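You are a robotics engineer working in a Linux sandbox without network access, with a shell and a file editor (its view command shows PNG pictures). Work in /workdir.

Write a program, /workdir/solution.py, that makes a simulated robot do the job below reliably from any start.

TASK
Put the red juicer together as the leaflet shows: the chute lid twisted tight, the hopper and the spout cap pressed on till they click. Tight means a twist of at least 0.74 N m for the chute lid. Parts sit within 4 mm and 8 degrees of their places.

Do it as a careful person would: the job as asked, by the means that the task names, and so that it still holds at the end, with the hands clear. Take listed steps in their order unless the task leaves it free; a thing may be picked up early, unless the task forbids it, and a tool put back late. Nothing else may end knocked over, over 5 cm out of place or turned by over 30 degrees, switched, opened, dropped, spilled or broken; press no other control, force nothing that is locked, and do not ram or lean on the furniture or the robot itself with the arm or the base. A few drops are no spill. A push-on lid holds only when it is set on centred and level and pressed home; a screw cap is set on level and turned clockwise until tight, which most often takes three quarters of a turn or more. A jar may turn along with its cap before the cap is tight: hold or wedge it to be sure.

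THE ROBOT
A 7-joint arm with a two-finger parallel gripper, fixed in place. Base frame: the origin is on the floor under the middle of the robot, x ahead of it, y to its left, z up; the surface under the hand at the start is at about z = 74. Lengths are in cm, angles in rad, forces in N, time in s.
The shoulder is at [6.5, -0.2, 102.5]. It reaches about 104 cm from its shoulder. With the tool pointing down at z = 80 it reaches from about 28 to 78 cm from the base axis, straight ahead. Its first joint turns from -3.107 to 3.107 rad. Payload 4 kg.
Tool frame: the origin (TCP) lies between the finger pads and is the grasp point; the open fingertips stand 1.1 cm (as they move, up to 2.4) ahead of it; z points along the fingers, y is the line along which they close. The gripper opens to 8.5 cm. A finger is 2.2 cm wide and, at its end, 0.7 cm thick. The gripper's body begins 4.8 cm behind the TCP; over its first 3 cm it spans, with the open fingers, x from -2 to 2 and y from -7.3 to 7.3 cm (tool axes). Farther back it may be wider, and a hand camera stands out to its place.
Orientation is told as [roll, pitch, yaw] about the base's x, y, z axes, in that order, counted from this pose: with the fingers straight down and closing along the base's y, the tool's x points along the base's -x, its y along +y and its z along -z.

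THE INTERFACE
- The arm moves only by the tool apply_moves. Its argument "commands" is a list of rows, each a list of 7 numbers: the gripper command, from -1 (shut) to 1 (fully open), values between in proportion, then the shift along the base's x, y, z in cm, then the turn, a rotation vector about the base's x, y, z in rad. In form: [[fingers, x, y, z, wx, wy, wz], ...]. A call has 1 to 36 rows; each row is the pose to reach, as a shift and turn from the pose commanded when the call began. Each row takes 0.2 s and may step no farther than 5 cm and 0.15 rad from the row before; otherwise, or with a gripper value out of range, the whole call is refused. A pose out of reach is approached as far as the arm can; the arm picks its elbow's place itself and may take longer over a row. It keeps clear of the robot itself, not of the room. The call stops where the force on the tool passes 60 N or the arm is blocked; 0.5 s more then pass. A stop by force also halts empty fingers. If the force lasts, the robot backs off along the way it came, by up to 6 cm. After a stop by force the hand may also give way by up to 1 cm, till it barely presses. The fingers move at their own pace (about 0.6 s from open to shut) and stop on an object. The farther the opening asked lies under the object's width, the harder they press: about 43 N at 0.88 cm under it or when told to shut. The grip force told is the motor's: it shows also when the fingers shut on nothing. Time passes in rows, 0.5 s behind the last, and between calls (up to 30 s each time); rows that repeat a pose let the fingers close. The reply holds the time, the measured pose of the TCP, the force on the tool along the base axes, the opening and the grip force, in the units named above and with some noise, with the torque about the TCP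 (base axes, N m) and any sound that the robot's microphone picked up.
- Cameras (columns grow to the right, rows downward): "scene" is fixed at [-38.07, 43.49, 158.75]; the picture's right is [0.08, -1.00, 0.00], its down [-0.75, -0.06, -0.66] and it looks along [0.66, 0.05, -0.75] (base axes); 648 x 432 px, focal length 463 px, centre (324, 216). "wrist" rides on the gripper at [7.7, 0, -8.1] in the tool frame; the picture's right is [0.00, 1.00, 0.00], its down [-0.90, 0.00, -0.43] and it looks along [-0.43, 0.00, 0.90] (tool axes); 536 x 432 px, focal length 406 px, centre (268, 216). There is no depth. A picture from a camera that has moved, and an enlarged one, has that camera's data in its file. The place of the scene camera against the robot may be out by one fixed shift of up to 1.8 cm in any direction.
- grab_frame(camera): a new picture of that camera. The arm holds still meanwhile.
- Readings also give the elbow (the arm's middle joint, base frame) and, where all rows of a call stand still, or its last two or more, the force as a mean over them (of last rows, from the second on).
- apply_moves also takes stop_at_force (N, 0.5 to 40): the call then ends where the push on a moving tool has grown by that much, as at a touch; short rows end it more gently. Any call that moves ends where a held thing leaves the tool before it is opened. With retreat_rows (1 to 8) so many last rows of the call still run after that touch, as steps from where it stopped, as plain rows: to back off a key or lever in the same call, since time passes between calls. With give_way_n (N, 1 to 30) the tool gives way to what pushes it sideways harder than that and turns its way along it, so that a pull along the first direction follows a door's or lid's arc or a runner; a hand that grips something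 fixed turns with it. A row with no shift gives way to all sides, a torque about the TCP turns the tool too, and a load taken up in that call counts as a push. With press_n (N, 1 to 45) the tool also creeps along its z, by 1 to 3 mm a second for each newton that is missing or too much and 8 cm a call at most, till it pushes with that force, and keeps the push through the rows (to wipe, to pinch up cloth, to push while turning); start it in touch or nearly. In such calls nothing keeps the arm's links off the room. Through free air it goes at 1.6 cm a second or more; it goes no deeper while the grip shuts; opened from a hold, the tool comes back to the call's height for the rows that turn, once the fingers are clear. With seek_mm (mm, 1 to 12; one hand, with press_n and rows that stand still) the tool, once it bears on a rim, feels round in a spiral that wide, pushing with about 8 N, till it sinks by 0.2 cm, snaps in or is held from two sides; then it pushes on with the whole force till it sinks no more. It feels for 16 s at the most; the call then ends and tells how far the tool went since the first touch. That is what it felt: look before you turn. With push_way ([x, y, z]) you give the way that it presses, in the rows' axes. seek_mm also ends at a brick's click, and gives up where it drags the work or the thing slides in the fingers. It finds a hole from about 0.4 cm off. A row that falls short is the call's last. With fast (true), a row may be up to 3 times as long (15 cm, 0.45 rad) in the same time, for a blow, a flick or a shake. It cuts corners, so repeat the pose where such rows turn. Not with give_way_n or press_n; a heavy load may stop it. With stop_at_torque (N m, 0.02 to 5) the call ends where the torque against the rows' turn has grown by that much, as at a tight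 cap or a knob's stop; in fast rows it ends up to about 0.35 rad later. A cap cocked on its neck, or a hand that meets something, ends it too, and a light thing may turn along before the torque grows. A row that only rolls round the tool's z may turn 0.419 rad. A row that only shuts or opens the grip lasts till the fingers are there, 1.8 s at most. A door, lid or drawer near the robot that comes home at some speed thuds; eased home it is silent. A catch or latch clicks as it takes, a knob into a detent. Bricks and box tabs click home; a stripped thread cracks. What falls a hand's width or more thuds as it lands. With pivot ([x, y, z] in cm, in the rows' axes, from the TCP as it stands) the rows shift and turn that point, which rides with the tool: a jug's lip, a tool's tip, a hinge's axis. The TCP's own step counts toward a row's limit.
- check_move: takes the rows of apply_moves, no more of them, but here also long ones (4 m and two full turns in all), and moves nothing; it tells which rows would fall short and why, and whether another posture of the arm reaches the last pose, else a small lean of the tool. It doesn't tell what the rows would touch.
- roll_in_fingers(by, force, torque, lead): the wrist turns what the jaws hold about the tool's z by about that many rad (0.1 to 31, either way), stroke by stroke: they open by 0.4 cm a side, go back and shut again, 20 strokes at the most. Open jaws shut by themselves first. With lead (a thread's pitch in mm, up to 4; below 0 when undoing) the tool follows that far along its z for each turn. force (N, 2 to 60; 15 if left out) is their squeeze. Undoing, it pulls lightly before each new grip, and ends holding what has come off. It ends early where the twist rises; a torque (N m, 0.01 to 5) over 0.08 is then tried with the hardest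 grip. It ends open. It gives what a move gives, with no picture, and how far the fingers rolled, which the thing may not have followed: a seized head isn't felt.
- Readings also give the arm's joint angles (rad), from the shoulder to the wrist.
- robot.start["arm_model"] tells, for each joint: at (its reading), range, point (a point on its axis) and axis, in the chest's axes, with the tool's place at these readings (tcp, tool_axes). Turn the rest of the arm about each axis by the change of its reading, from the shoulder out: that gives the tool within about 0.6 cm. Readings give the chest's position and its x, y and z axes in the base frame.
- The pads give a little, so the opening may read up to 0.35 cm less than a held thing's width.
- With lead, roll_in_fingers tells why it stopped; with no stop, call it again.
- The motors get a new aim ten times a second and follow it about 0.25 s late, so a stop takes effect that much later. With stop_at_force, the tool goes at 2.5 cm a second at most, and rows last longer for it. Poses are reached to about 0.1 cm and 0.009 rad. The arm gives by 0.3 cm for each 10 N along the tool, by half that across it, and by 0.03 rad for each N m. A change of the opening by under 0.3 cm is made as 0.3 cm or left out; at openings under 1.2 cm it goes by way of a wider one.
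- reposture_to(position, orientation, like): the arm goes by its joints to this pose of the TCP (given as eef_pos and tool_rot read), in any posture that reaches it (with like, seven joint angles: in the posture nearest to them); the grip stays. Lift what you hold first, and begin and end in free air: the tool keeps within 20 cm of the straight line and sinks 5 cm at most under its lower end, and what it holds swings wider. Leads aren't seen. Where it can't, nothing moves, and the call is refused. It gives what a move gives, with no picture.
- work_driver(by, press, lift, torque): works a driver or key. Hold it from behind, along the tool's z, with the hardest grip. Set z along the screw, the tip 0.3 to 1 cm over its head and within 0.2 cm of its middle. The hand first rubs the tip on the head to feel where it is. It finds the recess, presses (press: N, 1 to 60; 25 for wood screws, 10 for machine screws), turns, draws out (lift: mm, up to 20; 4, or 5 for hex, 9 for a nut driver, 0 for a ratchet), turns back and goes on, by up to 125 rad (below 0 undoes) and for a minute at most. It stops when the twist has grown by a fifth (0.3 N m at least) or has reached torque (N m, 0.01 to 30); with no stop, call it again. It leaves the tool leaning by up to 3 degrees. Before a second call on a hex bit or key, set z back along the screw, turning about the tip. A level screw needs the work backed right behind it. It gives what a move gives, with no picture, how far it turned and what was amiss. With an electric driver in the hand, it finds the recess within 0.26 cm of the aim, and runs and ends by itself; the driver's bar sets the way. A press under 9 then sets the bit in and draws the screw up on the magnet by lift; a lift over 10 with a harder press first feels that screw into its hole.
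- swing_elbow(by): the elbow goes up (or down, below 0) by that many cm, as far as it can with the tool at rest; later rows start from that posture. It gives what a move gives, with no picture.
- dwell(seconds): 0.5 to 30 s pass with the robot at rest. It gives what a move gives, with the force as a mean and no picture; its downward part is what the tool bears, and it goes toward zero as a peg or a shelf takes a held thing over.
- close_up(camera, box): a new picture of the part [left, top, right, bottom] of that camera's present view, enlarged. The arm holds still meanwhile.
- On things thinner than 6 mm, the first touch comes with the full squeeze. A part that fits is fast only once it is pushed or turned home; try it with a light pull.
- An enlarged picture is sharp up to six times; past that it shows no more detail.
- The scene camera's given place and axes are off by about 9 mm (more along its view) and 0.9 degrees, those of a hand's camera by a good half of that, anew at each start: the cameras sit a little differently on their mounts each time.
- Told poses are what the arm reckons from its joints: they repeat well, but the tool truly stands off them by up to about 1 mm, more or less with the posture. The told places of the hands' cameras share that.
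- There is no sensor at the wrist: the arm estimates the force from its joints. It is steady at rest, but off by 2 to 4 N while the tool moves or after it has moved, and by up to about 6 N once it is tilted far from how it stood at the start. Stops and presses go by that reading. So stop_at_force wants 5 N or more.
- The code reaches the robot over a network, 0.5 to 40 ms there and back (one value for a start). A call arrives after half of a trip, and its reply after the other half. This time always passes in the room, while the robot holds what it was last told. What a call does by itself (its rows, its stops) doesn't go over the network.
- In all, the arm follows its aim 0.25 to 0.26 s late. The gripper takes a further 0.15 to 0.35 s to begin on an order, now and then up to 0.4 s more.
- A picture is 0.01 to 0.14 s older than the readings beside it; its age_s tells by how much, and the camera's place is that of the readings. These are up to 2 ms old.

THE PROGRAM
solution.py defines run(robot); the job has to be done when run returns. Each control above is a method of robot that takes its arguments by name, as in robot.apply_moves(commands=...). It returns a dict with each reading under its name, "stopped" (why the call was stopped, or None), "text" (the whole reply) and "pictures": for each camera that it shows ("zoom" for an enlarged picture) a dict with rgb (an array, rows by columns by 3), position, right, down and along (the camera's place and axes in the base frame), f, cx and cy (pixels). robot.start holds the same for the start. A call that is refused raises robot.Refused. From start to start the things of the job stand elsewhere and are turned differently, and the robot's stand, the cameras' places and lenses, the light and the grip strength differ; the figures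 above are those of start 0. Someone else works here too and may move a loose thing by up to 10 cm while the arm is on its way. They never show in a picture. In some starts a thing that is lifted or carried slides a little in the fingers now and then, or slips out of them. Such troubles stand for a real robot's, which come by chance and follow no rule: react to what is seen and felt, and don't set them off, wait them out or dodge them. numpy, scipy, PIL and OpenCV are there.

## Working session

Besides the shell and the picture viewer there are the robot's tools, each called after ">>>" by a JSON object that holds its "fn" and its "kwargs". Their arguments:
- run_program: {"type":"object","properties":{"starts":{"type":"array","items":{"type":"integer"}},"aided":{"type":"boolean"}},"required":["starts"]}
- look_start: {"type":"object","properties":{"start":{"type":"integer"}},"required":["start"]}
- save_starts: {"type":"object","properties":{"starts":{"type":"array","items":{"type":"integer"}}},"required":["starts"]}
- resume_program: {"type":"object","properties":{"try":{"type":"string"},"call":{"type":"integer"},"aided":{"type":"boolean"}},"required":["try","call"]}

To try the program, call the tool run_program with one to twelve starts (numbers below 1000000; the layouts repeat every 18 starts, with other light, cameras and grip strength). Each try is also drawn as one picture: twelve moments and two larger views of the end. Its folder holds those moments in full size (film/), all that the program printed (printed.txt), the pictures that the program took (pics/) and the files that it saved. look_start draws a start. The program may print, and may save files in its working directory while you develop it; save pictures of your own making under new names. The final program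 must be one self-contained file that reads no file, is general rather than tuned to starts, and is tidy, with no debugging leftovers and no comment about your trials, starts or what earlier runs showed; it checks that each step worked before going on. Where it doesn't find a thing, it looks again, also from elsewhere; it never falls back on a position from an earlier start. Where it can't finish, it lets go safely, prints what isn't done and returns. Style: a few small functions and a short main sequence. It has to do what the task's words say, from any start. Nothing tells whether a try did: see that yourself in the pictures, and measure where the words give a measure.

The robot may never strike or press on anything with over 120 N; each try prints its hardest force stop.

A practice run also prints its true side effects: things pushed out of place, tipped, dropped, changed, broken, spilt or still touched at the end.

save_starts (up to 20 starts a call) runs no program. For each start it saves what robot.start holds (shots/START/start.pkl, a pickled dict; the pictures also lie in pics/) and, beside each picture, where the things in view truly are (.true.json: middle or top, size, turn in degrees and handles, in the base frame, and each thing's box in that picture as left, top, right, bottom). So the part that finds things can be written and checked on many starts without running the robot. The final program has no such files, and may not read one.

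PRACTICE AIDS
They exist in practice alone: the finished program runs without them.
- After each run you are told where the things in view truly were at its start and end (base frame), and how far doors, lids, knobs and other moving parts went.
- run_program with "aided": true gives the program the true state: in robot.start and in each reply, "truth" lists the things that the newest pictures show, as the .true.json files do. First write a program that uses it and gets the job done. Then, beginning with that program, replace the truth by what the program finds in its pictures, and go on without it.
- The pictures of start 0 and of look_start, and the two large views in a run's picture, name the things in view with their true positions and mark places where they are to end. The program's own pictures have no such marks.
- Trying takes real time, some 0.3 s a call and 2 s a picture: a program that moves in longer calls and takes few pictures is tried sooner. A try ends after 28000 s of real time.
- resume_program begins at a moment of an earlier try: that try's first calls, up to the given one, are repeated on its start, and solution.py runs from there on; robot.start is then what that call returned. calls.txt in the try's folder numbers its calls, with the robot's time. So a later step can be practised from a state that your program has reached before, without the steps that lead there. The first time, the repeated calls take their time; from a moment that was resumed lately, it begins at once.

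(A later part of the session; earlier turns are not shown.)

```bash
cd /workdir && cat src/c_arm.py src/d_sight.py src/d_fit.py
```

```text
# ---------------------------------------------------------------- the arm

class Arm:
    """Sends rows to the robot and keeps its newest readings."""

    def __init__(self, robot):
        self.robot = robot
        self.opening = 8.5
        self.held = 0.0   # width of what the fingers hold
        self.clicked = False
        self.note(robot.start)

    def note(self, reply):
        self.reply = reply
        self.hand = frame(reply["eef_pos"], *reply["tool_rot"]) @ FINGERS_DOWN
        self.force, self.twist, self.width = np.array(reply["ft_force"]), reply["torque"][2], reply["grip_width"]
        self.clicked |= any(sound in reply["text"] for sound in ("heard: snap", "heard: click"))
        return reply["stopped"]

    def send(self, moves, **options):
        """Rows of shifts and turns; returns why the arm stopped short, or None."""
        rows = [[self.opening / 4.25 - 1, *map(float, move)] for move in moves]
        return self.note(self.robot.apply_moves(commands=rows, **options))

    def move_to(self, hand):
        turn = Rotation.from_matrix(hand[:3, :3] @ self.hand[:3, :3].T).as_rotvec()
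        return np.r_[hand[:3, 3] - self.hand[:3, 3], turn]

    def follow(self, path, step=3.5, **options):
        """Go through the poses in turn; returns why the arm stopped short, or None."""
        corners = coordinates(np.array([self.hand, *path]))
        if len(path) == 1:
            corners[:, 5] = np.unwrap(corners[:, 5])
        legs = np.diff(corners, axis=0)
        lengths = np.maximum(np.linalg.norm(legs[:, :3], axis=1) / step, np.linalg.norm(legs[:, 3:], axis=1) / 0.11)
        marks = np.r_[0, np.cumsum(lengths + 1e-6)]
        along = np.linspace(0, marks[-1], int(np.ceil(marks[-1])) + 1)[1:]
        hands = poses(np.stack([np.interp(along, marks, column) for column in corners.T], 1))
        for chunk in np.array_split(hands, int(np.ceil(len(hands) / 24))):
            stopped = self.send([self.move_to(hand) for hand in chunk], **options)
            if stopped:
                return stopped
        return None

    def go(self, path, step=3.5):
        """Follow a way that ought to be free."""
        for _ in range(3):
            stopped = self.follow(path, step)
            if self.lost_hold():
                raise Trouble("the part has slipped out of the fingers")
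            if not stopped:
                return
            if "left the tool" not in stopped:
                break
            path = path[np.argmin([np.linalg.norm(self.move_to(hand)) for hand in path]):]
        raise Trouble(f"the arm has {stopped}")

    def lost_hold(self):
        return self.width < self.held - 0.3

    def settle(self, hand):
        """Take out what is left of the error at a pose in free air."""
        for _ in range(3):
            error = self.move_to(hand)
            if np.linalg.norm(error[:3]) < 0.08 and np.linalg.norm(error[3:]) < 0.008:
                return
            self.go([hand])

    def fingers(self, opening):
        self.opening = min(opening, 8.5)
        self.send([np.zeros(6)] * 3)

    def raise_elbow(self):
        """Bring the arm into its plain posture, with the tool at rest."""
        if abs(self.reply["joint angles"][2]) > 0.5:
            self.note(self.robot.swing_elbow(by=10))

    def unfold(self, bearing):
        """Bring the hand high over the table at that bearing, with the arm in its plain posture."""
        over = SHOULDER + [42 * np.cos(bearing), 42 * np.sin(bearing), 10]
        swing = bearing - np.arctan2(*(self.hand[:3, 3] - SHOULDER)[1::-1])
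        self.go([frame(over, yaw=swing + heading(self.hand @ FINGERS_DOWN)) @ FINGERS_DOWN])
        self.note(self.robot.reposture_to(position=over.tolist(), orientation=[0, 0.3, bearing - np.pi],
                                          like=[bearing, 0.2, 0, 1.4, 0, 1.1, 0]))


# ---------------------------------------------------------------- pictures

def told_camera(data):
    """The pose of a picture's camera as the robot gives it; its axes are right, down and along."""
    camera = frame(data["position"])
    camera[:3, :3] = Rotation.from_matrix(np.column_stack([data["right"], data["down"], data["along"]])).as_matrix()
    return camera


def nudged(numbers):
    """A pose from a shift and a turn, six numbers or an array of them."""
    return frame(numbers[..., :3], *np.moveaxis(numbers[..., 3:], -1, 0))


def look_up(image, pixels):
    """An image's values at an array (rows, columns, 2) of pixel places; zero outside it."""
    if not pixels.size:
        return np.zeros(pixels.shape[:2] + image.shape[2:], image.dtype)
    return cv2.remap(image, (pixels - 0.5).astype(np.float32), None, cv2.INTER_LINEAR)


class Picture:
    """A camera's picture, with the place of the camera and the edges in it."""

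    def __init__(self, data, correction):
        self.told = told_camera(data)
        self.camera, self.focal, self.centre = self.told @ correction, data["f"], np.array([data["cx"], data["cy"]])
        tone = gaussian_filter(np.log(np.asarray(data["rgb"], np.float32) + 25), (0.9, 0.9, 0))
        self.free = np.pad(np.ones(np.subtract(tone.shape[:2], 8), np.float32), 4)
        self.tint = tone @ np.float32([[1 / 3, 1, 0], [1 / 3, -1, 1], [1 / 3, 0, -1]])
        self.tint -= np.median(self.tint[self.tint[..., 0] >= np.quantile(self.tint[..., 0], 0.6)], 0)
        down, right = np.gradient(tone, axis=(0, 1))
        strength = np.sqrt((right ** 2 + down ** 2).sum(-1)) + 1e-6
        around, grain = gaussian_filter(strength, 3), np.median(strength)
        weight = (strength - 0.7 * around).clip(0) / (0.6 * strength + 1.5 * grain) / strength ** 2
        # The edges' normals with their angle doubled, so that either sign of the contrast counts alike.
        self.edges = np.stack([(right ** 2 - down ** 2).sum(-1), (2 * right * down).sum(-1)], -1) * weight[..., None]
        self.blurred = {}

    def mask_fingers(self, hand, opening):
        side, tip = opening / 2, tip_ahead(opening)
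        finger = [(1.2, side - 0.1, side + 1.0, tip), (1.2, side - 0.1, side + 1.6, tip - 4.0)]
        link = [(1.7, side, side + 1.9, tip - 3.4), (2.0, side, side + 3.8, tip - 6.5)]
        for sign, ends in product((1, -1), (finger, link)):
            corners = [(x, sign * y, z) for wide, inner, outer, z in ends for x in (wide, -wide) for y in (inner, outer)]
            cv2.fillConvexPoly(self.free, cv2.convexHull(self.pixels(hand, corners).astype(np.int32)), 0)

    def pixels(self, poses, points, camera=None):
        """Where points of a part show, for one pose of it or an array of them."""
        lens = np.array([[self.focal, 0, self.centre[0], 0], [0, self.focal, self.centre[1], 0], [0, 0, 1, 0]])
        views = (lens @ np.linalg.inv(self.camera if camera is None else camera) @ poses).astype(poses.dtype)
        column, row, depth = np.moveaxis(views, -2, 0) @ np.c_[points, np.ones(len(points))].T.astype(views.dtype)
        depth = depth.clip(0.1)
        return np.stack([column / depth, row / depth], -1)

    def eye(self, pose):
        return (np.linalg.inv(pose) @ self.camera)[:3, 3]

    def shows(self, pose, points, hiders=()):
        """Which points are in the picture, and not behind the fingers or these (shape, pose)."""
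        seen = look_up(self.free, self.pixels(pose, points)[None])[0] > 0.5
        for shape, where in hiders:
            seen &= ~hidden(shape, placed(np.linalg.inv(where) @ pose, points), self.eye(where))
        return seen

    def tints(self, pose, points):
        """Brightness, red over green and green over blue at these points, counted from the table's; or NaN."""
        return np.where(self.shows(pose, points)[:, None], look_up(self.tint, self.pixels(pose, points)[None])[0], np.nan)

    def edge_strength(self, pixels, normals, blur=0):
        """How clearly there is an edge with these normals at pixels (any number, point, 2)."""
        if blur not in self.blurred:
            self.blurred[blur] = gaussian_filter(self.edges * self.free[..., None], (blur, blur, 0))
        edges, (x, y) = look_up(self.blurred[blur], pixels), normals.T.astype(np.float32)
        return edges[..., 0] * (x * x - y * y) + edges[..., 1] * 2 * x * y


# ---------------------------------------------------------------- outlines

@cache
def section_image(section):
    """A body's section, filled, with 20 pixels to the cm and a margin of 1 cm."""
    image = np.zeros((720, 200), np.uint8)
    cv2.fillPoly(image, [np.round((np.array(section) + [0, 1]) * 20).astype(np.int32)], 1)
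    return cv2.erode(image, np.ones((3, 3), np.uint8))


def hidden(shape, points, eye):
    """Which points a shape hides from the eye; all in the shape's frame."""
    top, ways = max(z for _, section in shape.bodies() for _, z in section), unit(eye - points)
    length = ((top - points[:, 2]) / ways[:, 2].clip(0.3)).max(initial=1)
    rays = points[:, None] + ways[:, None] * np.arange(0.2, min(length, 34), 0.15)[:, None]
    covered = np.zeros(len(points), bool)
    for x, section in shape.bodies():
        places = np.stack([np.hypot(rays[..., 0] - x, rays[..., 1]), rays[..., 2] + 1], -1)
        covered |= look_up(section_image(tuple(section)), 20 * places + 0.5).any(1)
    return covered


def straight_line(ends, spacing):
    """Points and directions along a straight edge."""
    along = np.subtract(ends[1], ends[0])
    points = np.linspace(*ends, int(np.linalg.norm(along) / spacing) + 3)[1:-1]
    return points, np.tile(unit(along), (len(points), 1))


def lathe_lines(x, section, eye, spacing):
    """Points and directions along a body's rings, and along its sides as the eye sees them."""
    away, bearing = np.hypot(eye[0] - x, eye[1]), np.arctan2(eye[1], eye[0] - x)
    for (r, z), (next_r, next_z) in zip(section, section[1:] + section[:1]):
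        if r > 0:
            a = np.linspace(0, 2 * np.pi, int(2 * np.pi * r / spacing) + 6, endpoint=False)
            yield np.c_[x + r * np.cos(a), r * np.sin(a), 0 * a + z], np.c_[-np.sin(a), np.cos(a), 0 * a]
        grazing = (next_z - z) * r + (next_r - r) * (eye[2] - z)
        if r > 0 and next_z - z > 0.9 and abs(grazing) < (next_z - z) * away:
            for a in bearing + np.array([1, -1]) * np.arccos(grazing / ((next_z - z) * away)):
                yield straight_line([(x + r * np.cos(a), r * np.sin(a), z),
                                     (x + next_r * np.cos(a), next_r * np.sin(a), next_z)], 2 * spacing)


class Outline:
    """The edges of a shape that a picture should show, with the shape at about this pose."""

    def __init__(self, picture, shape, pose, hiders=(), round_only=False, apart=6):
        self.picture, self.pose = picture, pose
        eye = picture.eye(pose)
        self.scale = picture.focal / np.linalg.norm(eye - max(z for _, z in shape.section) * UP)
        lines = [(*line, x == 0) for x, section in shape.bodies() for line in lathe_lines(x, section, eye, apart / self.scale)]
        lines += [(*straight_line(ends, 0.5 * apart / self.scale), False) for ends in shape.edges]
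        points, directions, centred = zip(*(line for line in lines if line[2] or not round_only))
        centred, points = np.repeat(centred, [len(line) for line in points]), np.vstack(points)
        seen = ~hidden(shape, points, eye)
        self.whole = seen.sum()
        seen &= picture.shows(pose, points, hiders)
        self.points, self.centred = points[seen], centred[seen]
        along = picture.pixels(pose, points + 0.01 * np.vstack(directions)) - picture.pixels(pose, points)
        self.normals = unit(along)[seen, ::-1] * [1, -1]

    def off_axis(self):
        self.points, self.normals, self.centred = (each[~self.centred] for each in (self.points, self.normals, self.centred))
        return self

    def strength(self, poses, blur=0):
        """For each of many poses: the sum of the edges that lie under the outline."""
        batches = np.array_split(poses.astype(np.float32), len(poses) // 300 + 1)
        return np.concatenate([self.picture.edge_strength(self.picture.pixels(batch, self.points), self.normals, blur).sum(1)
                               for batch in batches])

    def match(self, pose, reach):
        """Find the edge next to each point, so many pixels away at most."""
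        steps = np.linspace(-reach - 0.5, reach + 0.5, int(4 * reach) + 3)
        pixels = self.picture.pixels(pose, self.points)
        profile = self.picture.edge_strength(pixels + steps[:, None, None] * self.normals, self.normals)
        best, each = (profile * (1 - 0.4 * (steps[:, None] / reach) ** 2))[1:-1].argmax(0) + 1, np.arange(len(pixels))
        near = profile[np.clip(best + np.arange(-2, 3)[:, None], 0, len(steps) - 1), each].clip(0) + 1e-6
        self.found = pixels + (steps[best] + np.linspace(-1, 1, 5) @ near / near.sum(0))[:, None] * self.normals
        self.weights = profile[best, each].clip(0, 1) ** 2

    def misses(self, pose, camera=None):
        """How many pixels the outline lies off the edges that were found."""
        unspun = placed(frame(yaw=-heading(np.linalg.inv(self.pose) @ pose)), self.points)
        pixels = self.picture.pixels(pose, np.where(self.centred[:, None], unspun, self.points), camera)
        return self.weights * ((pixels - self.found) * self.normals).sum(1)


# ---------------------------------------------------------------- fitting

def lattice(reach, step):
    """All shifts and turns within six reaches, in these steps."""
    axes = [np.arange(-round(r / s), round(r / s) + 1) * s for r, s in zip(reach, np.broadcast_to(step, 6))]
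    return np.stack(np.meshgrid(*axes, indexing="ij"), -1)


def guesses(shape, picture, pose, reach, pivot, hiders=(), round_only=False, count=3):
    """The poses, within that reach about the pivot, at which most edges lie under the shape's outline."""
    outline = Outline(picture, shape, pose, hiders, round_only, apart=8)
    if len(outline.points) < 10:
        return []
    offsets = lattice(reach, np.repeat([3.3, 0.45], 3) / outline.scale)
    poses = pivot @ nudged(offsets.reshape(-1, 6)) @ np.linalg.inv(pivot) @ pose
    strength = outline.strength(poses, 1.5)
    tops = np.flatnonzero(strength == maximum_filter(strength.reshape(offsets.shape[:-1]), 5).ravel())
    return list(poses[tops[np.argsort(-strength[tops])[:count]]])


def refine(shape, pictures, pose, spread, pivot, hiders=(), round_only=False):
    """Draw a shape's outline onto the edges near it, by shifts and turns about the pivot of about that spread.

    Returns how well the edges then support it, from 0 to 1, and the pose.
    """
    numbers, inside = np.zeros(6), np.linalg.inv(pivot) @ pose
    outlines = [Outline(picture, shape, pose, hiders, round_only) for picture in pictures]
    outlines = [outline for outline in outlines if len(outline.points) > 0.1 * outline.whole]

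    def misses(numbers):
        moved = pivot @ nudged(numbers * spread) @ inside
        return np.concatenate([numbers] + [outline.misses(moved) for outline in outlines])

    for reach in (3, 2, 1.5):
        for outline in outlines:
            outline.match(pose, reach)
        numbers = least_squares(misses, numbers, loss="soft_l1", f_scale=0.5, ftol=1e-3).x
        pose = pivot @ nudged(numbers * spread) @ inside
    points = sum(len(outline.points) for outline in outlines)
    return sum(outline.strength(pose[None])[0] for outline in outlines) / (points + 15), pose


def best_fit(shape, picture, pose, reach, spread, pivot=None, hiders=()):
    """Search within a reach and refine; returns the support and the pose."""
    starts = [pose] + guesses(shape, picture, pose, reach, pose if pivot is None else pivot, hiders, count=5)
    fits = [refine(shape, [picture], start, spread, start if pivot is None else pivot, hiders) for start in starts]
    return max(fits, key=first)


def calibrate(pictures, base):
    """Correct the camera's place on the wrist so that all pictures of the base agree.

    Returns the least support in any picture, and the correction.
    """
    outlines = []
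    for picture in pictures:
        outline = Outline(picture, SHAPES[BASE], base)
        if len(outline.points) > 0.6 * outline.whole:
            _, fit = best_fit(SHAPES[BASE], picture, base, (1.8, 1.8, 1.2, 0, 0, 0), (0.3, 0.3, 0.3, 0.01, 0.01, 0.03))
            outline.match(fit, 1.5)
            outlines.append(outline)

    def unpack(numbers):
        return nudged(numbers[:6] * np.repeat([0.5, 0.008], 3)), base @ frame([*numbers[6:8], 0], yaw=0.05 * numbers[8])

    def misses(numbers):
        correction, pose = unpack(numbers)
        return np.concatenate([2 * numbers] + [outline.misses(pose, outline.picture.told @ correction) for outline in outlines])

    numbers = np.zeros(9)
    for reach in (3, 2, 1.5):
        numbers = least_squares(misses, numbers, loss="soft_l1", f_scale=0.5, ftol=1e-4).x
        correction, pose = unpack(numbers)
        for picture in pictures:
            picture.camera = picture.told @ correction
        for outline in outlines:
            outline.match(pose, reach)
    return min((outline.strength(pose[None])[0] / len(outline.points) for outline in outlines), default=0), correction
```

```bash
cd /workdir && cat src/d_find.py src/e_eye.py
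```

```text
# ---------------------------------------------------------------- finding

def table_point(picture, pixel, height=0.0):
    """The point that a pixel shows, taken to lie this high over the table."""
    ray = picture.camera[:3, :3] @ [*(pixel - picture.centre), picture.focal]
    return picture.camera[:3, 3] + ray * (TABLE + height - picture.camera[2, 3]) / ray[2]


def largest_patch(mask):
    """The columns and rows of a mask's largest patch, thin lines left out."""
    labels, _ = label(binary_opening(mask, np.ones((3, 3))))
    return np.argwhere(labels.T == np.bincount(labels.ravel(), minlength=2)[1:].argmax() + 1)


def largest_red_thing(picture):
    """The place on the table under it, as a list that is empty if there is none."""
    pixels = largest_patch(picture.tint[..., 1] > 0.45)
    return [table_point(picture, pixels.mean(0), 6) - 6 * UP] if len(pixels) > 100 else []


def table_bounds(pictures, base):
    """Tall posts just beyond those edges of the table at which there may be a wall."""
    points = lattice((80, 80, 0, 0, 0, 0), 1.0)[..., :3].reshape(161, 161, 3)
    wood = np.any([(abs(picture.tints(base, points.reshape(-1, 3))) < [0.7, 0.09, 0.08]).all(-1) for picture in pictures], 0)
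    cells = largest_patch(wood.reshape(161, 161).T) - 80
    (left, front), (right, back) = cells.min(0) - 4.5, cells.max(0) + 4.5
    posts = []
    for start, end in ((left, front), (left, back)), ((left, back), (right, back)), ((right, back), (right, front)):
        line = np.linspace((*start, 0), (*end, 0), 25)
        if np.any([picture.shows(base, line) for picture in pictures], 0).mean() > 0.4:
            posts += [(x, y, 3, 200) for x, y, _ in placed(base, line)]
    return np.reshape(posts, (-1, 4))


def likeness(shape, pictures, pose):
    """How well the colour at that pose suits the shape, from 0 to 1."""
    if shape.tint is None:
        return 1.0
    faces = [(r * np.cos(a), r * np.sin(a), z) for ends in zip(shape.section, shape.section[1:])
             for r, z in straight_line(ends, 1.0)[0] for a in TURNS[::4]]
    tints = np.vstack([picture.tints(pose, faces) for picture in pictures])
    tints = tints[np.isfinite(tints[:, 0])]
    return np.exp(-(((np.median(tints, 0) - shape.tint) / [0.9, 0.4, 0.35]) ** 2).sum()) if len(tints) else 0.0


def candidates(shape, pictures, hiders=()):
    """Places on the table where the shape may stand, as (rating, pose)."""
    found = []
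    for picture in pictures:
        middle = frame(table_point(picture, picture.centre), yaw=heading(picture.camera))
        reach = np.r_[picture.centre * np.linalg.norm(picture.eye(middle)) / picture.focal, 0, 0, 0, 0]
        peaks = guesses(shape, picture, middle, reach, middle, round_only=True, count=int(200 / shape.section[0][0] ** 2))
        for guess in [peak for peak in peaks if likeness(shape, [picture], peak) > 0.45][:2]:
            if all(apart(guess, pose) > 0.25 for _, pose in found):
                views = [view for view in pictures if view.shows(guess, [UP])[0]]
                support, pose = refine(shape, views, guess, (0.3, 0.3, 0, 0, 0, 0), guess, hiders, round_only=True)
                found.append((support * likeness(shape, views or [picture], pose), pose))
    return found


def turned(shape, pictures, pose):
    """Turn a pose about its axis till what sticks out lies on edges and the marks lie on red; then refine it."""
    pictures, fine = [view for view in pictures if view.shows(pose, [UP])[0]], frame(yaw=np.radians(np.arange(-15, 15)))
    if not pictures:
        return 0.0, pose
    ratings, poses = [], []
    for middle in pose @ frame(yaw=TURNS[::3]):
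        outlines = [Outline(picture, shape, middle).off_axis() for picture in pictures]
        edges = sum(outline.strength(middle @ fine, 1) for outline in outlines) / (sum(len(o.points) for o in outlines) + 15)
        marks = np.reshape([placed(turn, shape.marks or np.zeros((0, 3))) for turn in fine], (-1, 3))
        red = np.nan_to_num([picture.tints(middle, marks)[:, 1].reshape(len(fine), -1) for picture in pictures])
        ratings += list(edges + 0.2 * red.sum((0, 2)) / max(len(shape.marks), 1))
        poses += list(middle @ fine)
    pose = poses[np.argmax(ratings)]
    return refine(shape, pictures, pose, (0.3, 0.3, 0, 0, 0, 0.03), pose)


def find_juicer(fitted, pictures):
    """The pose of the base with these parts on it, or None."""
    shape = juicer_with(fitted)
    places = sorted(candidates(shape, pictures), key=first, reverse=True)[:2]
    support, pose = max((turned(shape, pictures, pose) for _, pose in places), key=first, default=(0, None))
    return pose if support > 0.27 else None


def find_parts(names, pictures, juicer):
    """Ratings and poses of loose parts round the juicer (shape, pose): the surest first, and no two in one place."""
    finds = [(rating, name, pose) for name in names for rating, pose in candidates(SHAPES[name], pictures, [juicer])]
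    found, taken = {}, [(juicer[1], POSTS[BASE][0][1])]
    for rating, name, pose in sorted(finds, key=first, reverse=True):
        radius = POSTS[name][0][1]
        if rating > 0.24 and name not in found and all(apart(pose, other) > radius + size - 1.5 for other, size in taken):
            found[name] = rating, pose if STEPS[name].turns == 36 else turned(SHAPES[name], pictures, pose)[1]
            taken.append((pose, radius))
    return found


class Eye:
    """The wrist camera, and what it tells of things whose place is nearly known."""

    def __init__(self, arm):
        self.arm, self.correction = arm, np.eye(4)
        self.mount = np.linalg.inv(arm.hand) @ told_camera(arm.robot.start["pictures"]["wrist"])

    def look(self):
        self.picture = Picture(self.arm.robot.grab_frame(camera="wrist")["pictures"]["wrist"], self.correction)
        self.picture.mask_fingers(self.arm.hand, self.arm.width)
        return self.picture

    def locate(self, name, pose, reach, hiders=()):
        """Where a part stands, within that reach of a pose."""
        turn = 0.06 * (name == BOWL)
        support, fit = best_fit(SHAPES[name], self.look(), pose, (reach, reach, 0, 0, 0, turn),
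                                (0.3, 0.3, 0.05, 0, 0, turn), hiders=hiders)
        if support < 0.3:
            raise Trouble(f"the {name} is not where it should be")
        return raised(fit, pose[2, 3] - fit[2, 3])

    def grip(self, name, grip):
        """How a part now sits in the fingers."""
        hand, turn = self.arm.hand, 0.15 * (name == BOWL)
        pose, spread = hand @ np.linalg.inv(grip), (0.2, 0.1, 0.3, 0.01, 0.03, 0.4 * turn)
        support, fit = best_fit(SHAPES[name], self.look(), pose, (0.3, 0.2, 0.5, 0, 0.03, turn), spread, hand)
        if support < 0.45:
            slid = best_fit(SHAPES[name], self.picture, pose, (0.6, 0.15, 2.3, 0, 0.09, 0), spread, hand)
            support, fit = max((support, fit), slid, key=first)
        if support < 0.3:
            raise Trouble(f"the {name} does not sit right in the fingers")
        return np.linalg.inv(fit) @ hand if turn or np.linalg.norm((fit - pose)[:3, 3]) > 0.42 else grip

    def has_moved(self, shape, pose, hiders=()):
        """Whether the last picture has a shape's place well in view, and does not show it there."""
        support, fit = best_fit(shape, self.picture, pose, (0.2, 0.2, 0, 0, 0, 0), (0.2, 0.2, 0.03, 0, 0, 0.01), hiders=hiders)
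        in_view = len(Outline(self.picture, shape, pose, hiders).points) > 100
        return in_view and (support < 0.125 or apart(fit, pose) > 0.45)
```

```bash
cd /workdir && cat src/f_job.py; cat dbg.py; cat lab.py
```

```text
# ---------------------------------------------------------------- the job

ROUND_THE_BASE = ((31, 0), (31, 22), (0, 20), (-31, 20), (-31, 0), (0, 0))
IN_BETWEEN = ((-18, -8), (-40, 8), (-16, 12), (16, 32), (33, 10), (16, -6))


def outward(point):
    """The yaw at which the hand's camera faces away from the robot, over this point."""
    return np.arctan2(*(point - SHOULDER)[1::-1]) - np.pi


class Job:
    """Knows where everything stands and does the steps of the leaflet."""

    def __init__(self, robot):
        self.arm = Arm(robot)
        self.eye = Eye(self.arm)
        self.at, self.fitted, self.walls = {}, [], np.zeros((0, 4))
        self.grip = None

    def posts(self, but=None):
        return np.reshape([(*placed(pose, (x, 0, 0))[:2], radius, pose[2, 3] + height) for name, pose in self.at.items()
                           if name != but for x, radius, height in POSTS[name]], (-1, 4))

    def juicer(self):
        return juicer_with(self.fitted), self.at[BASE]

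    def seat(self, name):
        return self.at[STEPS[name].parent] @ frame(STEPS[name].place)

    def travel(self, goal, name=None):
        """Go to a pose over everything that stands about, empty or with a part in the hand."""
        balls = laden_balls(name, self.grip) if name else hand_balls(self.arm.opening)
        scene = self.arm.hand, goal, balls, self.posts(name), self.walls
        path = route(*scene) or route(*scene, spare=0.0)
        if path is None:
            raise Trouble("there is no free way")
        self.arm.go(path)
        self.arm.raise_elbow()
        self.arm.settle(goal)

    # Looking about.

    def aim_camera(self, target, distance, turn=0.0, pitch=0.445):
        self.arm.opening = 8.5
        self.travel(viewpoint(self.eye.mount, target, distance, self.posts(), self.walls, outward(target) + turn, pitch))

    def view(self, *where):
        self.aim_camera(*where)
        return self.eye.look()

    def views_round(self, spots):
        pictures = []
        for x, y in spots:
            with suppress(Trouble):
                pictures.append(self.view(placed(self.at[BASE], (x, y, 0)), 46))
        return pictures

    def find_base(self):
        """Look down at the largest red thing in the scene camera's picture; failing that, all along the table."""
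        spots = [np.array([55 * np.cos(bearing), 55 * np.sin(bearing), TABLE]) for bearing in (0.8, 0.3, 1.3, -0.2)]
        spots = largest_red_thing(Picture(self.arm.robot.grab_frame(camera="scene")["pictures"]["scene"], np.eye(4))) + spots
        self.arm.unfold(outward(spots[0]) + np.pi)
        for spot in spots:
            base = find_juicer([], [self.view(spot, 46)])
            if base is not None:
                return base
        raise Trouble("the motor base is nowhere to be seen")

    def get_bearings(self):
        """Find the base, learn from views of it how the camera truly sits on the wrist, and find the parts."""
        for _ in range(3):
            self.at[BASE] = base = self.find_base()
            pictures = [self.view(raised(base, 13)[:3, 3], *how) for how in ((30,), (24, 2, 0), (21, 0, 0.1), (24, -2, 0))]
            overview = self.views_round(ROUND_THE_BASE)
            support, correction = calibrate(pictures + overview, base)
            if support > 0.25:
                self.eye.correction = correction
                self.walls = table_bounds(overview, base)
                return self.take_stock(pictures + overview)
        raise Trouble("the views of the motor base do not agree")

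    def take_stock(self, pictures):
        """Note where the juicer and the loose parts stand, with more views if one is in doubt."""
        loose = [name for name in STEPS if name not in self.fitted]
        for more in ((), IN_BETWEEN):
            pictures = pictures + self.views_round(more)
            base = find_juicer(self.fitted, pictures)
            if base is not None:
                self.at |= {name: base @ np.linalg.inv(self.at[BASE]) @ self.at[name] for name in [BASE] + self.fitted}
                found = find_parts(loose, pictures, self.juicer())
                self.at |= {name: pose for name, (_, pose) in found.items()}
                if len(found) == len(loose) and min(map(first, found.values())) > 0.33:
                    return
        if base is None:
            raise Trouble("the motor base is nowhere to be seen")

    def verify(self, name):
        """See, from where the hand is, that a part sits in its seat; and note just how."""
        seat = self.seat(name)
        pose = self.eye.locate(name, seat, 0.5, [(juicer_with(list(STEPS)[:list(STEPS).index(name)]), self.at[BASE])])
        if apart(pose, seat) > 0.7 or self.eye.has_moved(*self.juicer(), [(SHAPES[name], pose)]):
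            raise Trouble(f"the {name} does not sit in its place")
        self.at[name] = pose

    # Taking and setting down.

    def plan(self, name):
        """Choose the grip, the turn of the part in its seat, and the height from which it goes straight down."""
        seat, posts, grasp = self.seat(name), self.posts(name), STEPS[name].grasp
        around = np.hypot(*(posts[:, :2] - seat[:2, 3]).T) < 0.6
        rise = posts[around, 3].max() + 1.6 - seat[2, 3]
        for grip, turned in grip_options(name, self.at[name], seat, rise, posts, posts[~around], self.walls):
            take = self.at[name] @ grip
            if (route(self.arm.hand, backed(take, 9), hand_balls(grasp.width + grasp.play), self.posts(), self.walls)
                    and route(raised(take, 2), raised(turned @ grip, rise), laden_balls(name, grip), posts, self.walls)):
                return grip, turned, rise
        raise Trouble(f"there is no way to take the {name}")

    def grasp(self, name, grip):
        """Look at the part from behind the grip and again from close by, go in and take hold."""
        arm, grasp = self.arm, STEPS[name].grasp
        arm.opening = min(grasp.width + grasp.play, 8.5)
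        self.travel(backed(self.at[name] @ grip, 9))
        self.at[name] = self.eye.locate(name, self.at[name], 1.2)
        near = backed(self.at[name] @ grip, grasp.depth + 0.8)
        arm.go([near], step=2.5)
        arm.settle(near)
        if apart(self.eye.locate(name, self.at[name], 0.3), self.at[name]) > 0.4:
            raise Trouble(f"the {name} has moved")
        if arm.follow([self.at[name] @ grip], step=0.5, stop_at_force=8):
            raise Trouble(f"the fingers met something at the {name}")
        arm.fingers(grasp.squeeze)
        if abs(arm.width - grasp.width) > 0.3:
            raise Trouble(f"the fingers missed the {name}")
        self.grip, arm.held = grip, arm.width

    def lower(self, name, goal):
        """Set the part into its seat; where it lands on an edge, feel round for the way in."""
        arm, drop, height = self.arm, STEPS[name].drop, self.arm.hand[2, 3] - goal[2, 3]
        shifts = [(0, 0, 0)] * 2 + [(r * np.cos(a), r * np.sin(a), 0) for r in (0.15, 0.3) for a in TURNS[::6]]
        for shift, force in zip(shifts, [5.5] + [9] * len(shifts)):
            aim = frame(shift) @ goal
            arm.settle(raised(aim, height))
            if not arm.follow([raised(aim, drop or 0.6)], step=0.4, stop_at_force=force) and not drop:
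                arm.follow([raised(aim, -0.8)], step=0.12, stop_at_force=force)
            if arm.hand[2, 3] - goal[2, 3] < drop + 0.5:
                return
            height = min(height, arm.hand[2, 3] - goal[2, 3] + 1.0)
            arm.go([raised(aim, height)], step=0.5)
        raise Trouble(f"the {name} does not go into its seat")

    def release(self, name):
        arm, grasp = self.arm, STEPS[name].grasp
        arm.held = 0.0
        arm.fingers(grasp.width + min(grasp.play, 1.2))
        clear = raised(arm.hand, grasp.depth + 0.5)
        arm.go([clear, backed(clear, 7)], step=1.5)

    def set_in(self, name):
        """Take one part from the table and put it into its place."""
        grip, seat, rise = self.plan(name)
        self.grasp(name, grip)
        self.arm.go([raised(self.arm.hand, 2)], step=1.0)
        self.grip = self.eye.grip(name, self.grip)
        self.travel(raised(seat @ self.grip, rise), name)
        self.grip = self.eye.grip(name, self.grip)
        if self.eye.has_moved(*self.juicer(), [(SHAPES[name], self.arm.hand @ np.linalg.inv(self.grip))]):
            raise Trouble("the motor base has moved")
        if name == "spout cap":
            self.press_cap(seat @ self.grip)
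        else:
            self.lower(name, seat @ self.grip)
        self.at[name] = seat
        self.release(name)
        self.verify(name)

    # Making fast.

    def press_cap(self, goal):
        """Press the cap home, leaning toward the bowl's middle so that the light bowl does not tip."""
        arm, inward = self.arm, self.at[BOWL][:3, 0]
        arm.go([raised(goal, 1.6)])
        arm.settle(raised(goal, 1.6))
        arm.go([raised(goal, 0.3)], step=0.2)
        rest, start = arm.force, arm.hand[:3, 3]
        for push in np.r_[np.zeros(4), np.arange(1, 19, 0.8)]:
            load, moved = arm.force - rest, arm.hand[:3, 3] - start
            lacking = min(5 + 0.6 * push, 12) + load @ inward
            lean = np.clip(0.05 * lacking, -0.05, 0.15)
            sink = np.clip(0.05 * (push - load[2]), 0, 0.12) * (lacking < 3)
            arm.send([np.r_[lean * inward - sink * UP, 0, 0, 0]] * 2)
            if arm.clicked:
                return
            if moved[2] < -0.8 or moved @ inward > 0.9:
                break
        raise Trouble("the spout cap did not click")

    def twist_lid(self):
        """Take the chute from straight above and turn it clockwise till the lid is at its stop."""
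        arm, name = self.arm, "chute lid"
        for _ in range(3):
            lid = self.at[name]
            self.grasp(name, grip_pose(STEPS[name].grasp, outward(lid[:3, 3]) + 1.2 - heading(lid)))
            arm.held = 0.0
            turn, firm, peak = 0.0, 0.0, 0.0
            while turn < 2.7 and firm < 1.0 and peak < 1.05:
                step = 0.05 if peak > 0.4 else 0.14
                arm.send([[0, 0, -0.15 * step * (peak < 0.6), 0, 0, -step]])
                turn, firm, peak = turn + step, firm + step * (peak > 0.55), max(peak, arm.twist)
            arm.send([[0, 0, 0, 0, 0, share * (0.07 + 0.03 * arm.twist)] for share in (0.5, 1)])
            self.release(name)
            if peak > 0.8:
                return self.verify(name)
        raise Trouble("the chute lid did not get tight")

    def press_hopper(self):
        """Press the hopper home with both fingertips on the ledge round its hole."""
        arm, place = self.arm, self.at["feed hopper"][:3, 3]
        ledge = frame(place) @ grip_pose(Grasp(1.8, 0, 4.7, 0), outward(place))
        arm.opening = 4.7
        self.travel(raised(ledge, 6))
        arm.follow([raised(ledge, -1)], step=0.3, stop_at_force=6)
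        for force in (15, 27, 35):
            if not arm.clicked:
                arm.send([np.zeros(6)] * 8, press_n=force, push_way=[0, 0, -1])
        arm.go([raised(ledge, 10)], step=1.5)
        if not arm.clicked:
            raise Trouble("the feed hopper did not click")
        self.verify("feed hopper")

    # A step, with another try after a mishap.

    def let_go(self, name):
        """Put a part that is still held back where it stood, and take the hand clear."""
        arm = self.arm
        if arm.held and not arm.lost_hold():
            home = self.at[name] @ self.grip
            with suppress(Trouble):
                self.travel(raised(home, 2.5), name)
            if not arm.lost_hold():
                arm.follow([raised(arm.hand, home[2, 3] - 0.5 - arm.hand[2, 3])], step=0.3, stop_at_force=6)
        self.release(name)

    def find_again(self, name):
        """Look round anew; returns whether the part is in its seat."""
        pictures = self.views_round(ROUND_THE_BASE)
        self.at.pop(name, None)
        self.take_stock(pictures)
        for part in [STEPS[name].parent] * (name == "spout cap") + [name] * (name not in self.at):
            self.aim_camera(self.seat(part)[:3, 3] + POSTS[part][0][2] * UP, 22, 0, 0.2)
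            self.verify(part)
        return apart(self.at[name], self.seat(name)) < 0.7 and (name != "spout cap" or self.arm.clicked)

    def fit(self, name):
        self.arm.clicked = False
        for attempt in range(5):
            try:
                if not ((attempt or name not in self.at) and self.find_again(name)):
                    self.set_in(name)
                if name == "chute lid":
                    self.twist_lid()
                if name == "feed hopper":
                    self.press_hopper()
                return self.fitted.append(name)
            except Trouble as trouble:
                print(f"Trying again: {trouble}.")
                self.let_go(name)
        raise Trouble(f"the {name} could not be fitted")


def run(robot):
    job = Job(robot)
    try:
        job.get_bearings()
        for name in STEPS:
            job.fit(name)
        print("The juicer is put together.")
    except Trouble as trouble:
        print(f"Stopped: {trouble}. Not done: {', '.join(name for name in STEPS if name not in job.fitted)}.")
from data import *
import types, sys, time
def build(*parts):
    m=types.ModuleType('m'); sys.modules['m']=m
    exec(compile(''.join(open('src/'+p).read() for p in parts),'built','exec'),m.__dict__); return m
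m=build('a_model.py','d_shapes.py','b_plan.py','d_sight.py','d_fit.py','d_find.py')
MOUNT=m.frame((7.7,0,-8.25))@m.frame(pitch=-0.445)@m.frame(yaw=np.pi/2)
def true_pose(e,name):
    t=e['truth'].get(name)
    if t is None: return None
    p=m.frame([*t['centre'][:2],t['centre'][2]-t['size'][2]/2],yaw=np.radians(t['yaw']))
    if abs(p[2,3]-74)<0.16: p[2,3]=74
    return p@m.frame([0,0.25,0]) if name=='juicing bowl' else p
CAL=pickle.load(open('cal.pkl','rb')) if os.path.exists('cal.pkl') else {}
def picture(e,corr=None):
    d=load(e['file'])
    if corr is None: corr=CAL.get((e['run'],e['camera']),np.eye(4))
    p=m.Picture(d,corr)
    if e['camera']=='wrist': p.mask_fingers(e['hand'],e['width'])
    p.rgb=d['rgb']; return p
def overlay(p,name,pose,im=None,k=1,col=(255,0,255),hiders=()):
    im=cv2.resize(p.rgb,None,fx=k,fy=k,interpolation=cv2.INTER_CUBIC) if im is None else im
    o=m.Outline(p,m.SHAPES.get(name) if isinstance(name,str) else name,pose,hiders)
    for q in p.pixels(pose,o.points)*k-0.5: cv2.circle(im,(int(q[0]*16),int(q[1]*16)),10,col,-1,cv2.LINE_AA,4)
    return im
def crop(im,c,h,size=None):
    M=np.float32([[1,0,h-c[0]],[0,1,h-c[1]]]); o=cv2.warpAffine(im,np.round(M),(2*h,2*h))
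    return o if size is None else cv2.resize(o,(size,size),interpolation=cv2.INTER_AREA if size<2*h else cv2.INTER_CUBIC)
CAL.update(pickle.load(open('selfcal.pkl','rb')))cat: dbg.py: No such file or directory
```

```bash
cd /workdir && cat src/dbg.py; cat data.py; cat rep.py; cat t13.py; ls runs | tail -20; ls runs/024_start55 runs/024_start55/pics | head -80
```

```text
# ================= development only =================
import builtins, pickle, time, traceback
LOG = open('log.txt', 'w', buffering=1)
def dbg(*a): builtins.print(*a, file=LOG)
def say(*a): dbg(*a); builtins.print(*a)
print = say
SHOTS, STATE = [], dict(tag='start', name=None, known={})


class Logged:
    def __init__(self, robot):
        self._r = robot; self.start = robot.start; self.Refused = robot.Refused; self.n = 0
    def __getattr__(self, name):
        f = getattr(self._r, name)
        def call(**kw):
            r = f(**kw); self.n += 1
            k = {a: (len(b) if a == 'commands' else b) for a, b in kw.items()}
            if name == 'grab_frame':
                job = STATE['job']; seen = {t['name']: t for t in r.get('truth') or []}
                for n, t in seen.items():
                    o = STATE['known'].get(n)
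                    if o and n != STATE['name'] and n not in job.fitted and np.hypot(*np.subtract(t['centre'], o['centre'])[:2]) > 0.45:
                        say('   MOVED', n, o['centre'], '->', t['centre'], t['yaw'], t['tilt'], 'at', STATE['name'], self.n)
                    STATE['known'][n] = t
                callers = [fr.name for fr in traceback.extract_stack()[:-1]][-5:]
                SHOTS.append(dict(call=self.n, tag=callers, name=STATE['name'], hand=job.arm.hand, width=job.arm.width, truth=seen, camera=kw['camera'],
                                  at=dict(job.at), grip=job.grip, fitted=list(job.fitted), correction=job.eye.correction))
                pickle.dump(SHOTS, open('log.pkl', 'wb'))
                dbg(' #%d' % self.n, 'picture', len(SHOTS) + 1, *callers[-4:])
            elif 'eef_pos' in r:
                extra = [l for l in r['text'].split('\n') if l.split(':')[0] not in ('t','eef_pos','tool_rot','ft_force','torque','grip_width','grasp_force','joint angles','elbow','chest position','chest axes',"joints allow a turn about the tool's z of")]
                dbg(' #%d'%self.n, name[:5], *k.values(), r['eef_pos'], r['tool_rot'], 'F', r['ft_force'], 'T', r['torque'], 'w', r['grip_width'], r['grasp_force'], 'q', ' '.join('%.1f'%v for v in r['joint angles']), extra or '')
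            return r
        return call


def miss(name, pose):
    t = STATE['known'].get(name)
    if not t: return ''
    c = placed(pose, (0, -0.25 * (name == BOWL), t['size'][2] / 2))
    return 'miss %s yaw %.0f tilt %s' % (np.round(c - t['centre'], 2), (np.degrees(heading(pose)) - t['yaw'] + 180) % 360 - 180 if name in (BASE, BOWL, 'wiper cage') else 0, t['tilt'])


def wrap(owner, name, after):
    f = owner[name] if isinstance(owner, dict) else getattr(owner, name)
    def g(*a, **k):
        r = f(*a, **k); after(r, *a, **k); return r
    owner.__setitem__(name, g) if isinstance(owner, dict) else setattr(owner, name, g)

def _fit(r, shape, *a, **k):
    n = next((n for n, s in SHAPES.items() if s is shape), BASE)
    dbg('   fit', n, '%.2f' % r[0], miss(n, r[1]))
wrap(globals(), 'best_fit', _fit)
wrap(globals(), 'calibrate', lambda r, *a: dbg('   calibrated %.2f' % r[0], r[1][:3, 3].round(2)))
wrap(globals(), 'find_juicer', lambda r, *a: dbg('   juicer', None if r is None else miss(BASE, r)))
wrap(globals(), 'find_parts', lambda r, names, *a: [dbg('   part', n, *(('%.2f' % r[n][0], miss(n, r[n][1])) if n in r else ['MISSING'])) for n in names])
wrap(Job, 'lower', lambda r, s, n, g: (say if np.linalg.norm((s.arm.hand - g)[:2, 3]) > 0.14 else dbg)('   lowered', n, (s.arm.hand - g)[:3, 3].round(2)))
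_init, _step, _run = Job.__init__, Job.fit, run
def _i(self, robot): _init(self, robot); STATE['job'] = self
def _s(self, name): STATE['name'] = name; dbg('=====', name, 't', self.arm.reply['t'], 'cpu %.0f' % time.process_time()); _step(self, name)
Job.__init__, Job.fit = _i, _s
def run(robot):
    _run(Logged(robot))
    dbg('END t', STATE['job'].arm.reply['t'], 'cpu %.0f' % time.process_time())
from tools import *
import os
RUNS=sorted(glob.glob('runs/02[01]_start*'))+sorted(glob.glob('runs/019_start*'))
def entries(run):
    L=pickle.load(open(run+'/log.pkl','rb'))
    fs=sorted(glob.glob(run+'/pics/*.png'))[2:]
    for e,f in zip(L,fs):
        assert e['camera'] in f,(f,e['camera'])
        e['file']=f; e['run']=run
    return [e for e in L if 'file' in e]
def pick(run,tag,name=None,camera='wrist'):
    return [e for e in entries(run) if e['tag']==tag and (name is None or e['name']==name) and e['camera']==camera]
"""Per run: least supports, worst misses, final errors."""
import pickle, sys, re, numpy as np
from rel import rel
for r in sys.argv[1:]:
    txt=open(r+'/log.txt').read(); L=pickle.load(open(r+'/log.pkl','rb')); b=None; last={}
    for e in L:
        b=e['truth'].get('motor base',b)
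        if 'verify' in e['tag']:
            for n,v in rel(e['truth'],b).items(): last[n]=v
    bad=[v for v in last.values() if (lambda q: np.linalg.norm(q[:3])>.3 or q[3]>2 or (len(q)>4 and abs(q[4])>4))([float(x) for x in re.findall(r'-?\d+\.?\d*',v)])]
    F=re.findall(r'fit (\w+ \w+) (-?[\d.]+)',txt); P=re.findall(r'part (\w+ \w+) (\S+)',txt)
    lo=sorted((float(s),n) for n,s in F if n!='motor base')[:2]; lb=min(float(s) for n,s in F if n=='motor base'); lp=min((s if s!='MISSING' else '0',n) for n,s in P)
    print(r[5:],'cal',re.findall(r'calibrated (\S+)',txt),'part',lp,'fit',lo,'base',lb,'| n',len(last),bad,re.findall(r'END t (\d+)',txt))
from lab import *
from multiprocessing import Pool
def work(r):
    out=[]; known={}
    for e in entries(r):
        known.update(e['truth'])
        if e['tag'][-3:-1]==['grasp','locate']:
            p=picture(e,e['correction']); at=e['at']
            things={n:(m.SHAPES[n],q) for n,q in at.items() if n!=m.BASE and n not in e['fitted']}
            things[m.BASE]=(m.juicer_with(e['fitted']),at[m.BASE])
            for n,(sh,q) in things.items():
                if n==e['name']: continue
                t0=time.time()
                hid=[v for k,v in things.items() if k!=n]
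                o=m.Outline(p,sh,q,hid)
                if len(o.points)<25: continue
                s,f=m.best_fit(sh,p,q,(0.2,0.2,0,0,0,0),(0.2,0.2,0.03,0,0,0.01),hiders=hid)
                rng=np.random.default_rng(e['call']); a=rng.uniform(0,6.3); d=rng.uniform(3,10)
                q2=m.frame((d*np.cos(a),d*np.sin(a),0))@q; o2=m.Outline(p,sh,q2,hid)
                s2=m.best_fit(sh,p,q2,(0.2,0.2,0,0,0,0),(0.2,0.2,0.03,0,0,0.01),hiders=hid)[0]
                err=np.hypot(*(q[:2,3]-known[n]['centre'][:2])) if n in known else -1
                out.append((r[5:],e['call'],n,len(o.points),o.whole,s,m.apart(f,q),err,len(o2.points),o2.whole,s2,time.time()-t0))
    return out
if __name__=='__main__':
    with Pool(2) as P: R=sum(P.map(work,[r for r in sorted(glob.glob('runs/02[234]*')) if '56' not in r],1),[])
    pickle.dump(R,open('t13.pkl','wb'))
    print(len(R),np.mean([x[-1] for x in R]))
    for x in sorted(R,key=lambda x:x[5])[:45]: print(*x[:5],'s %.2f moved %.2f err %.2f'%x[5:8])
    print('displaced',np.quantile([x[10] for x in R if x[8]>60],[.5,.75,.9,.95,.99]).round(2))
023_start42
023_start43
023_start44
023_start45
023_start46
023_start47
023_start48
023_start49
024_start38
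024_start46
024_start49
024_start50
024_start51
024_start52
024_start53
024_start54
024_start55
024_start56
024_start57
024_start58
runs/024_start55:
calls.txt
film
film.png
log.pkl
log.txt
pics
printed.txt
solution.py

runs/024_start55/pics:
000_scene.json
000_scene.png
000_wrist.json
000_wrist.png
001_scene.json
001_scene.png
006_wrist.json
006_wrist.png
008_wrist.json
008_wrist.png
014_wrist.json
014_wrist.png
017_wrist.json
017_wrist.png
022_wrist.json
022_wrist.png
024_wrist.json
024_wrist.png
029_wrist.json
029_wrist.png
031_wrist.json
031_wrist.png
034_wrist.json
034_wrist.png
036_wrist.json
036_wrist.png
038_wrist.json
038_wrist.png
041_wrist.json
041_wrist.png
045_wrist.json
045_wrist.png
050_wrist.json
050_wrist.png
055_wrist.json
055_wrist.png
061_wrist.json
061_wrist.png
064_wrist.json
064_wrist.png
066_wrist.json
066_wrist.png
071_wrist.json
071_wrist.png
075_wrist.json
075_wrist.png
081_wrist.json
081_wrist.png
085_wrist.json
085_wrist.png
090_wrist.json
090_wrist.png
095_wrist.json
095_wrist.png
100_wrist.json
100_wrist.png
106_wrist.json
106_wrist.png
110_wrist.json
110_wrist.png
112_wrist.json
112_wrist.png
117_wrist.json
117_wrist.png
120_wrist.json
120_wrist.png
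126_wrist.json
126_wrist.png
130_wrist.json
```

```bash
cd /workdir && cat runs/024_start55/printed.txt; grep -n "juicer\|part \|Trying\|=====" runs/024_start55/log.txt | tail -30; cat tools.py
```

```text
Trying again: the shaft seal is not where it should be.
Trying again: the part has slipped out of the fingers.
Trying again: the motor base is nowhere to be seen.
Trying again: the motor base is nowhere to be seen.
Trying again: the motor base is nowhere to be seen.
Trying again: the motor base is nowhere to be seen.
Stopped: the food pusher could not be fitted. Not done: food pusher.
168:   part shaft seal 0.53 miss [-0.1  -0.03  0.  ] yaw 0 tilt 0
169:   part juicing bowl 0.48 miss [ 0.1 -0.1  0. ] yaw -0 tilt 0
170:   part spout cap 0.33 miss [-0.15 -0.13  0.05] yaw 0 tilt 0
171:   part wiper cage 0.44 miss [-0.14 -0.12  0.  ] yaw -4 tilt 0
172:   part cone strainer 0.35 miss [ 0.02 -0.09  0.  ] yaw 0 tilt 0
173:   part screw auger 0.46 miss [ 0.09 -0.07  0.  ] yaw 0 tilt 0
174:   part chute lid 0.46 miss [-0.04 -0.1   0.  ] yaw 0 tilt 0
175:   part feed hopper 0.57 miss [0.03 0.06 0.  ] yaw 0 tilt 0
176:   part food pusher 0.47 miss [-0.03  0.01  0.  ] yaw 0 tilt 0
204:===== juicing bowl t 241.9 cpu 128
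236:===== spout cap t 273.3 cpu 132
284:===== wiper cage t 317.5 cpu 137
309:===== cone strainer t 341.4 cpu 141
334:===== screw auger t 366.4 cpu 148
359:===== chute lid t 394.5 cpu 154
417:===== feed hopper t 454.7 cpu 164
452:===== food pusher t 500.3 cpu 176
468:Trying again: the part has slipped out of the fingers.
487:   juicer None
505:   juicer None
506:Trying again: the motor base is nowhere to be seen.
528:   juicer None
550:   juicer None
551:Trying again: the motor base is nowhere to be seen.
580:   juicer None
596:   juicer None
597:Trying again: the motor base is nowhere to be seen.
619:   juicer None
639:   juicer None
640:Trying again: the motor base is nowhere to be seen.
import json, pickle, numpy as np
def truth(j):
    d={}
    for c in ('scene','wrist'):
        for t in json.load(open(f'shots/{j}/pics/000_{c}.true.json'))['things']:
            d[t['name']]=t
    return d
from PIL import Image
import glob
def montage(fs, out, cols=3, scale=1.0):
    ims=[Image.open(f).convert('RGB') if isinstance(f,str) else Image.fromarray(f) for f in fs]
    w=max(i.size[0] for i in ims); h=max(i.size[1] for i in ims)
    rows=(len(ims)+cols-1)//cols
    W=Image.new('RGB',(w*cols,h*rows))
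    for j,im in enumerate(ims): W.paste(im,((j%cols)*w,(j//cols)*h))
    if scale!=1: W=W.resize((int(W.size[0]*scale),int(W.size[1]*scale)),Image.LANCZOS)
    W.save(out)
def load(f):
    d=json.load(open(f.replace('.png','.json')))
    d={k:(np.array(v) if isinstance(v,list) else v) for k,v in d.items()}
    d['rgb']=np.array(Image.open(f).convert('RGB'))
    return d
import cv2
from scipy.ndimage import map_coordinates, gaussian_filter, gaussian_filter1d
from scipy.optimize import minimize
def project(pic, P):
    d=np.asarray(P,float)-pic['position']; z=d@pic['along']
    return np.stack([pic['cx']+pic['f']*(d@pic['right'])/z, pic['cy']+pic['f']*(d@pic['down'])/z],-1)
def ring(c,r,z,n=120):
    a=np.arange(n)*2*np.pi/n
    return np.stack([c[0]+r*np.cos(a),c[1]+r*np.sin(a),np.full(n,z)],-1)
def sample(img,uv):
    return np.stack([map_coordinates(img[...,k],[uv[...,1]-0.5,uv[...,0]-0.5],order=1,mode='nearest') for k in range(img.shape[2])],-1)
def edge(pic,img,c,r,z,d=None):
    P=ring(c,r,z); uv=project(pic,P); t=np.roll(uv,-1,0)-np.roll(uv,1,0); t/=np.linalg.norm(t,axis=1)[:,None]; n=np.stack([t[:,1],-t[:,0]],1)
    return np.sqrt(np.linalg.norm(sample(img,uv+n)-sample(img,uv-n),axis=1)).mean()
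def draw(pic,c,circles,img=None,col=(255,0,255)):
    img=pic['rgb'].copy() if img is None else img
    for r,z in circles:
        uv=project(pic,ring(c,r,z,72))-0.5
        for p in uv: cv2.circle(img,(int(p[0]*16),int(p[1]*16)),10,col,-1,cv2.LINE_AA,4)
    return img
```

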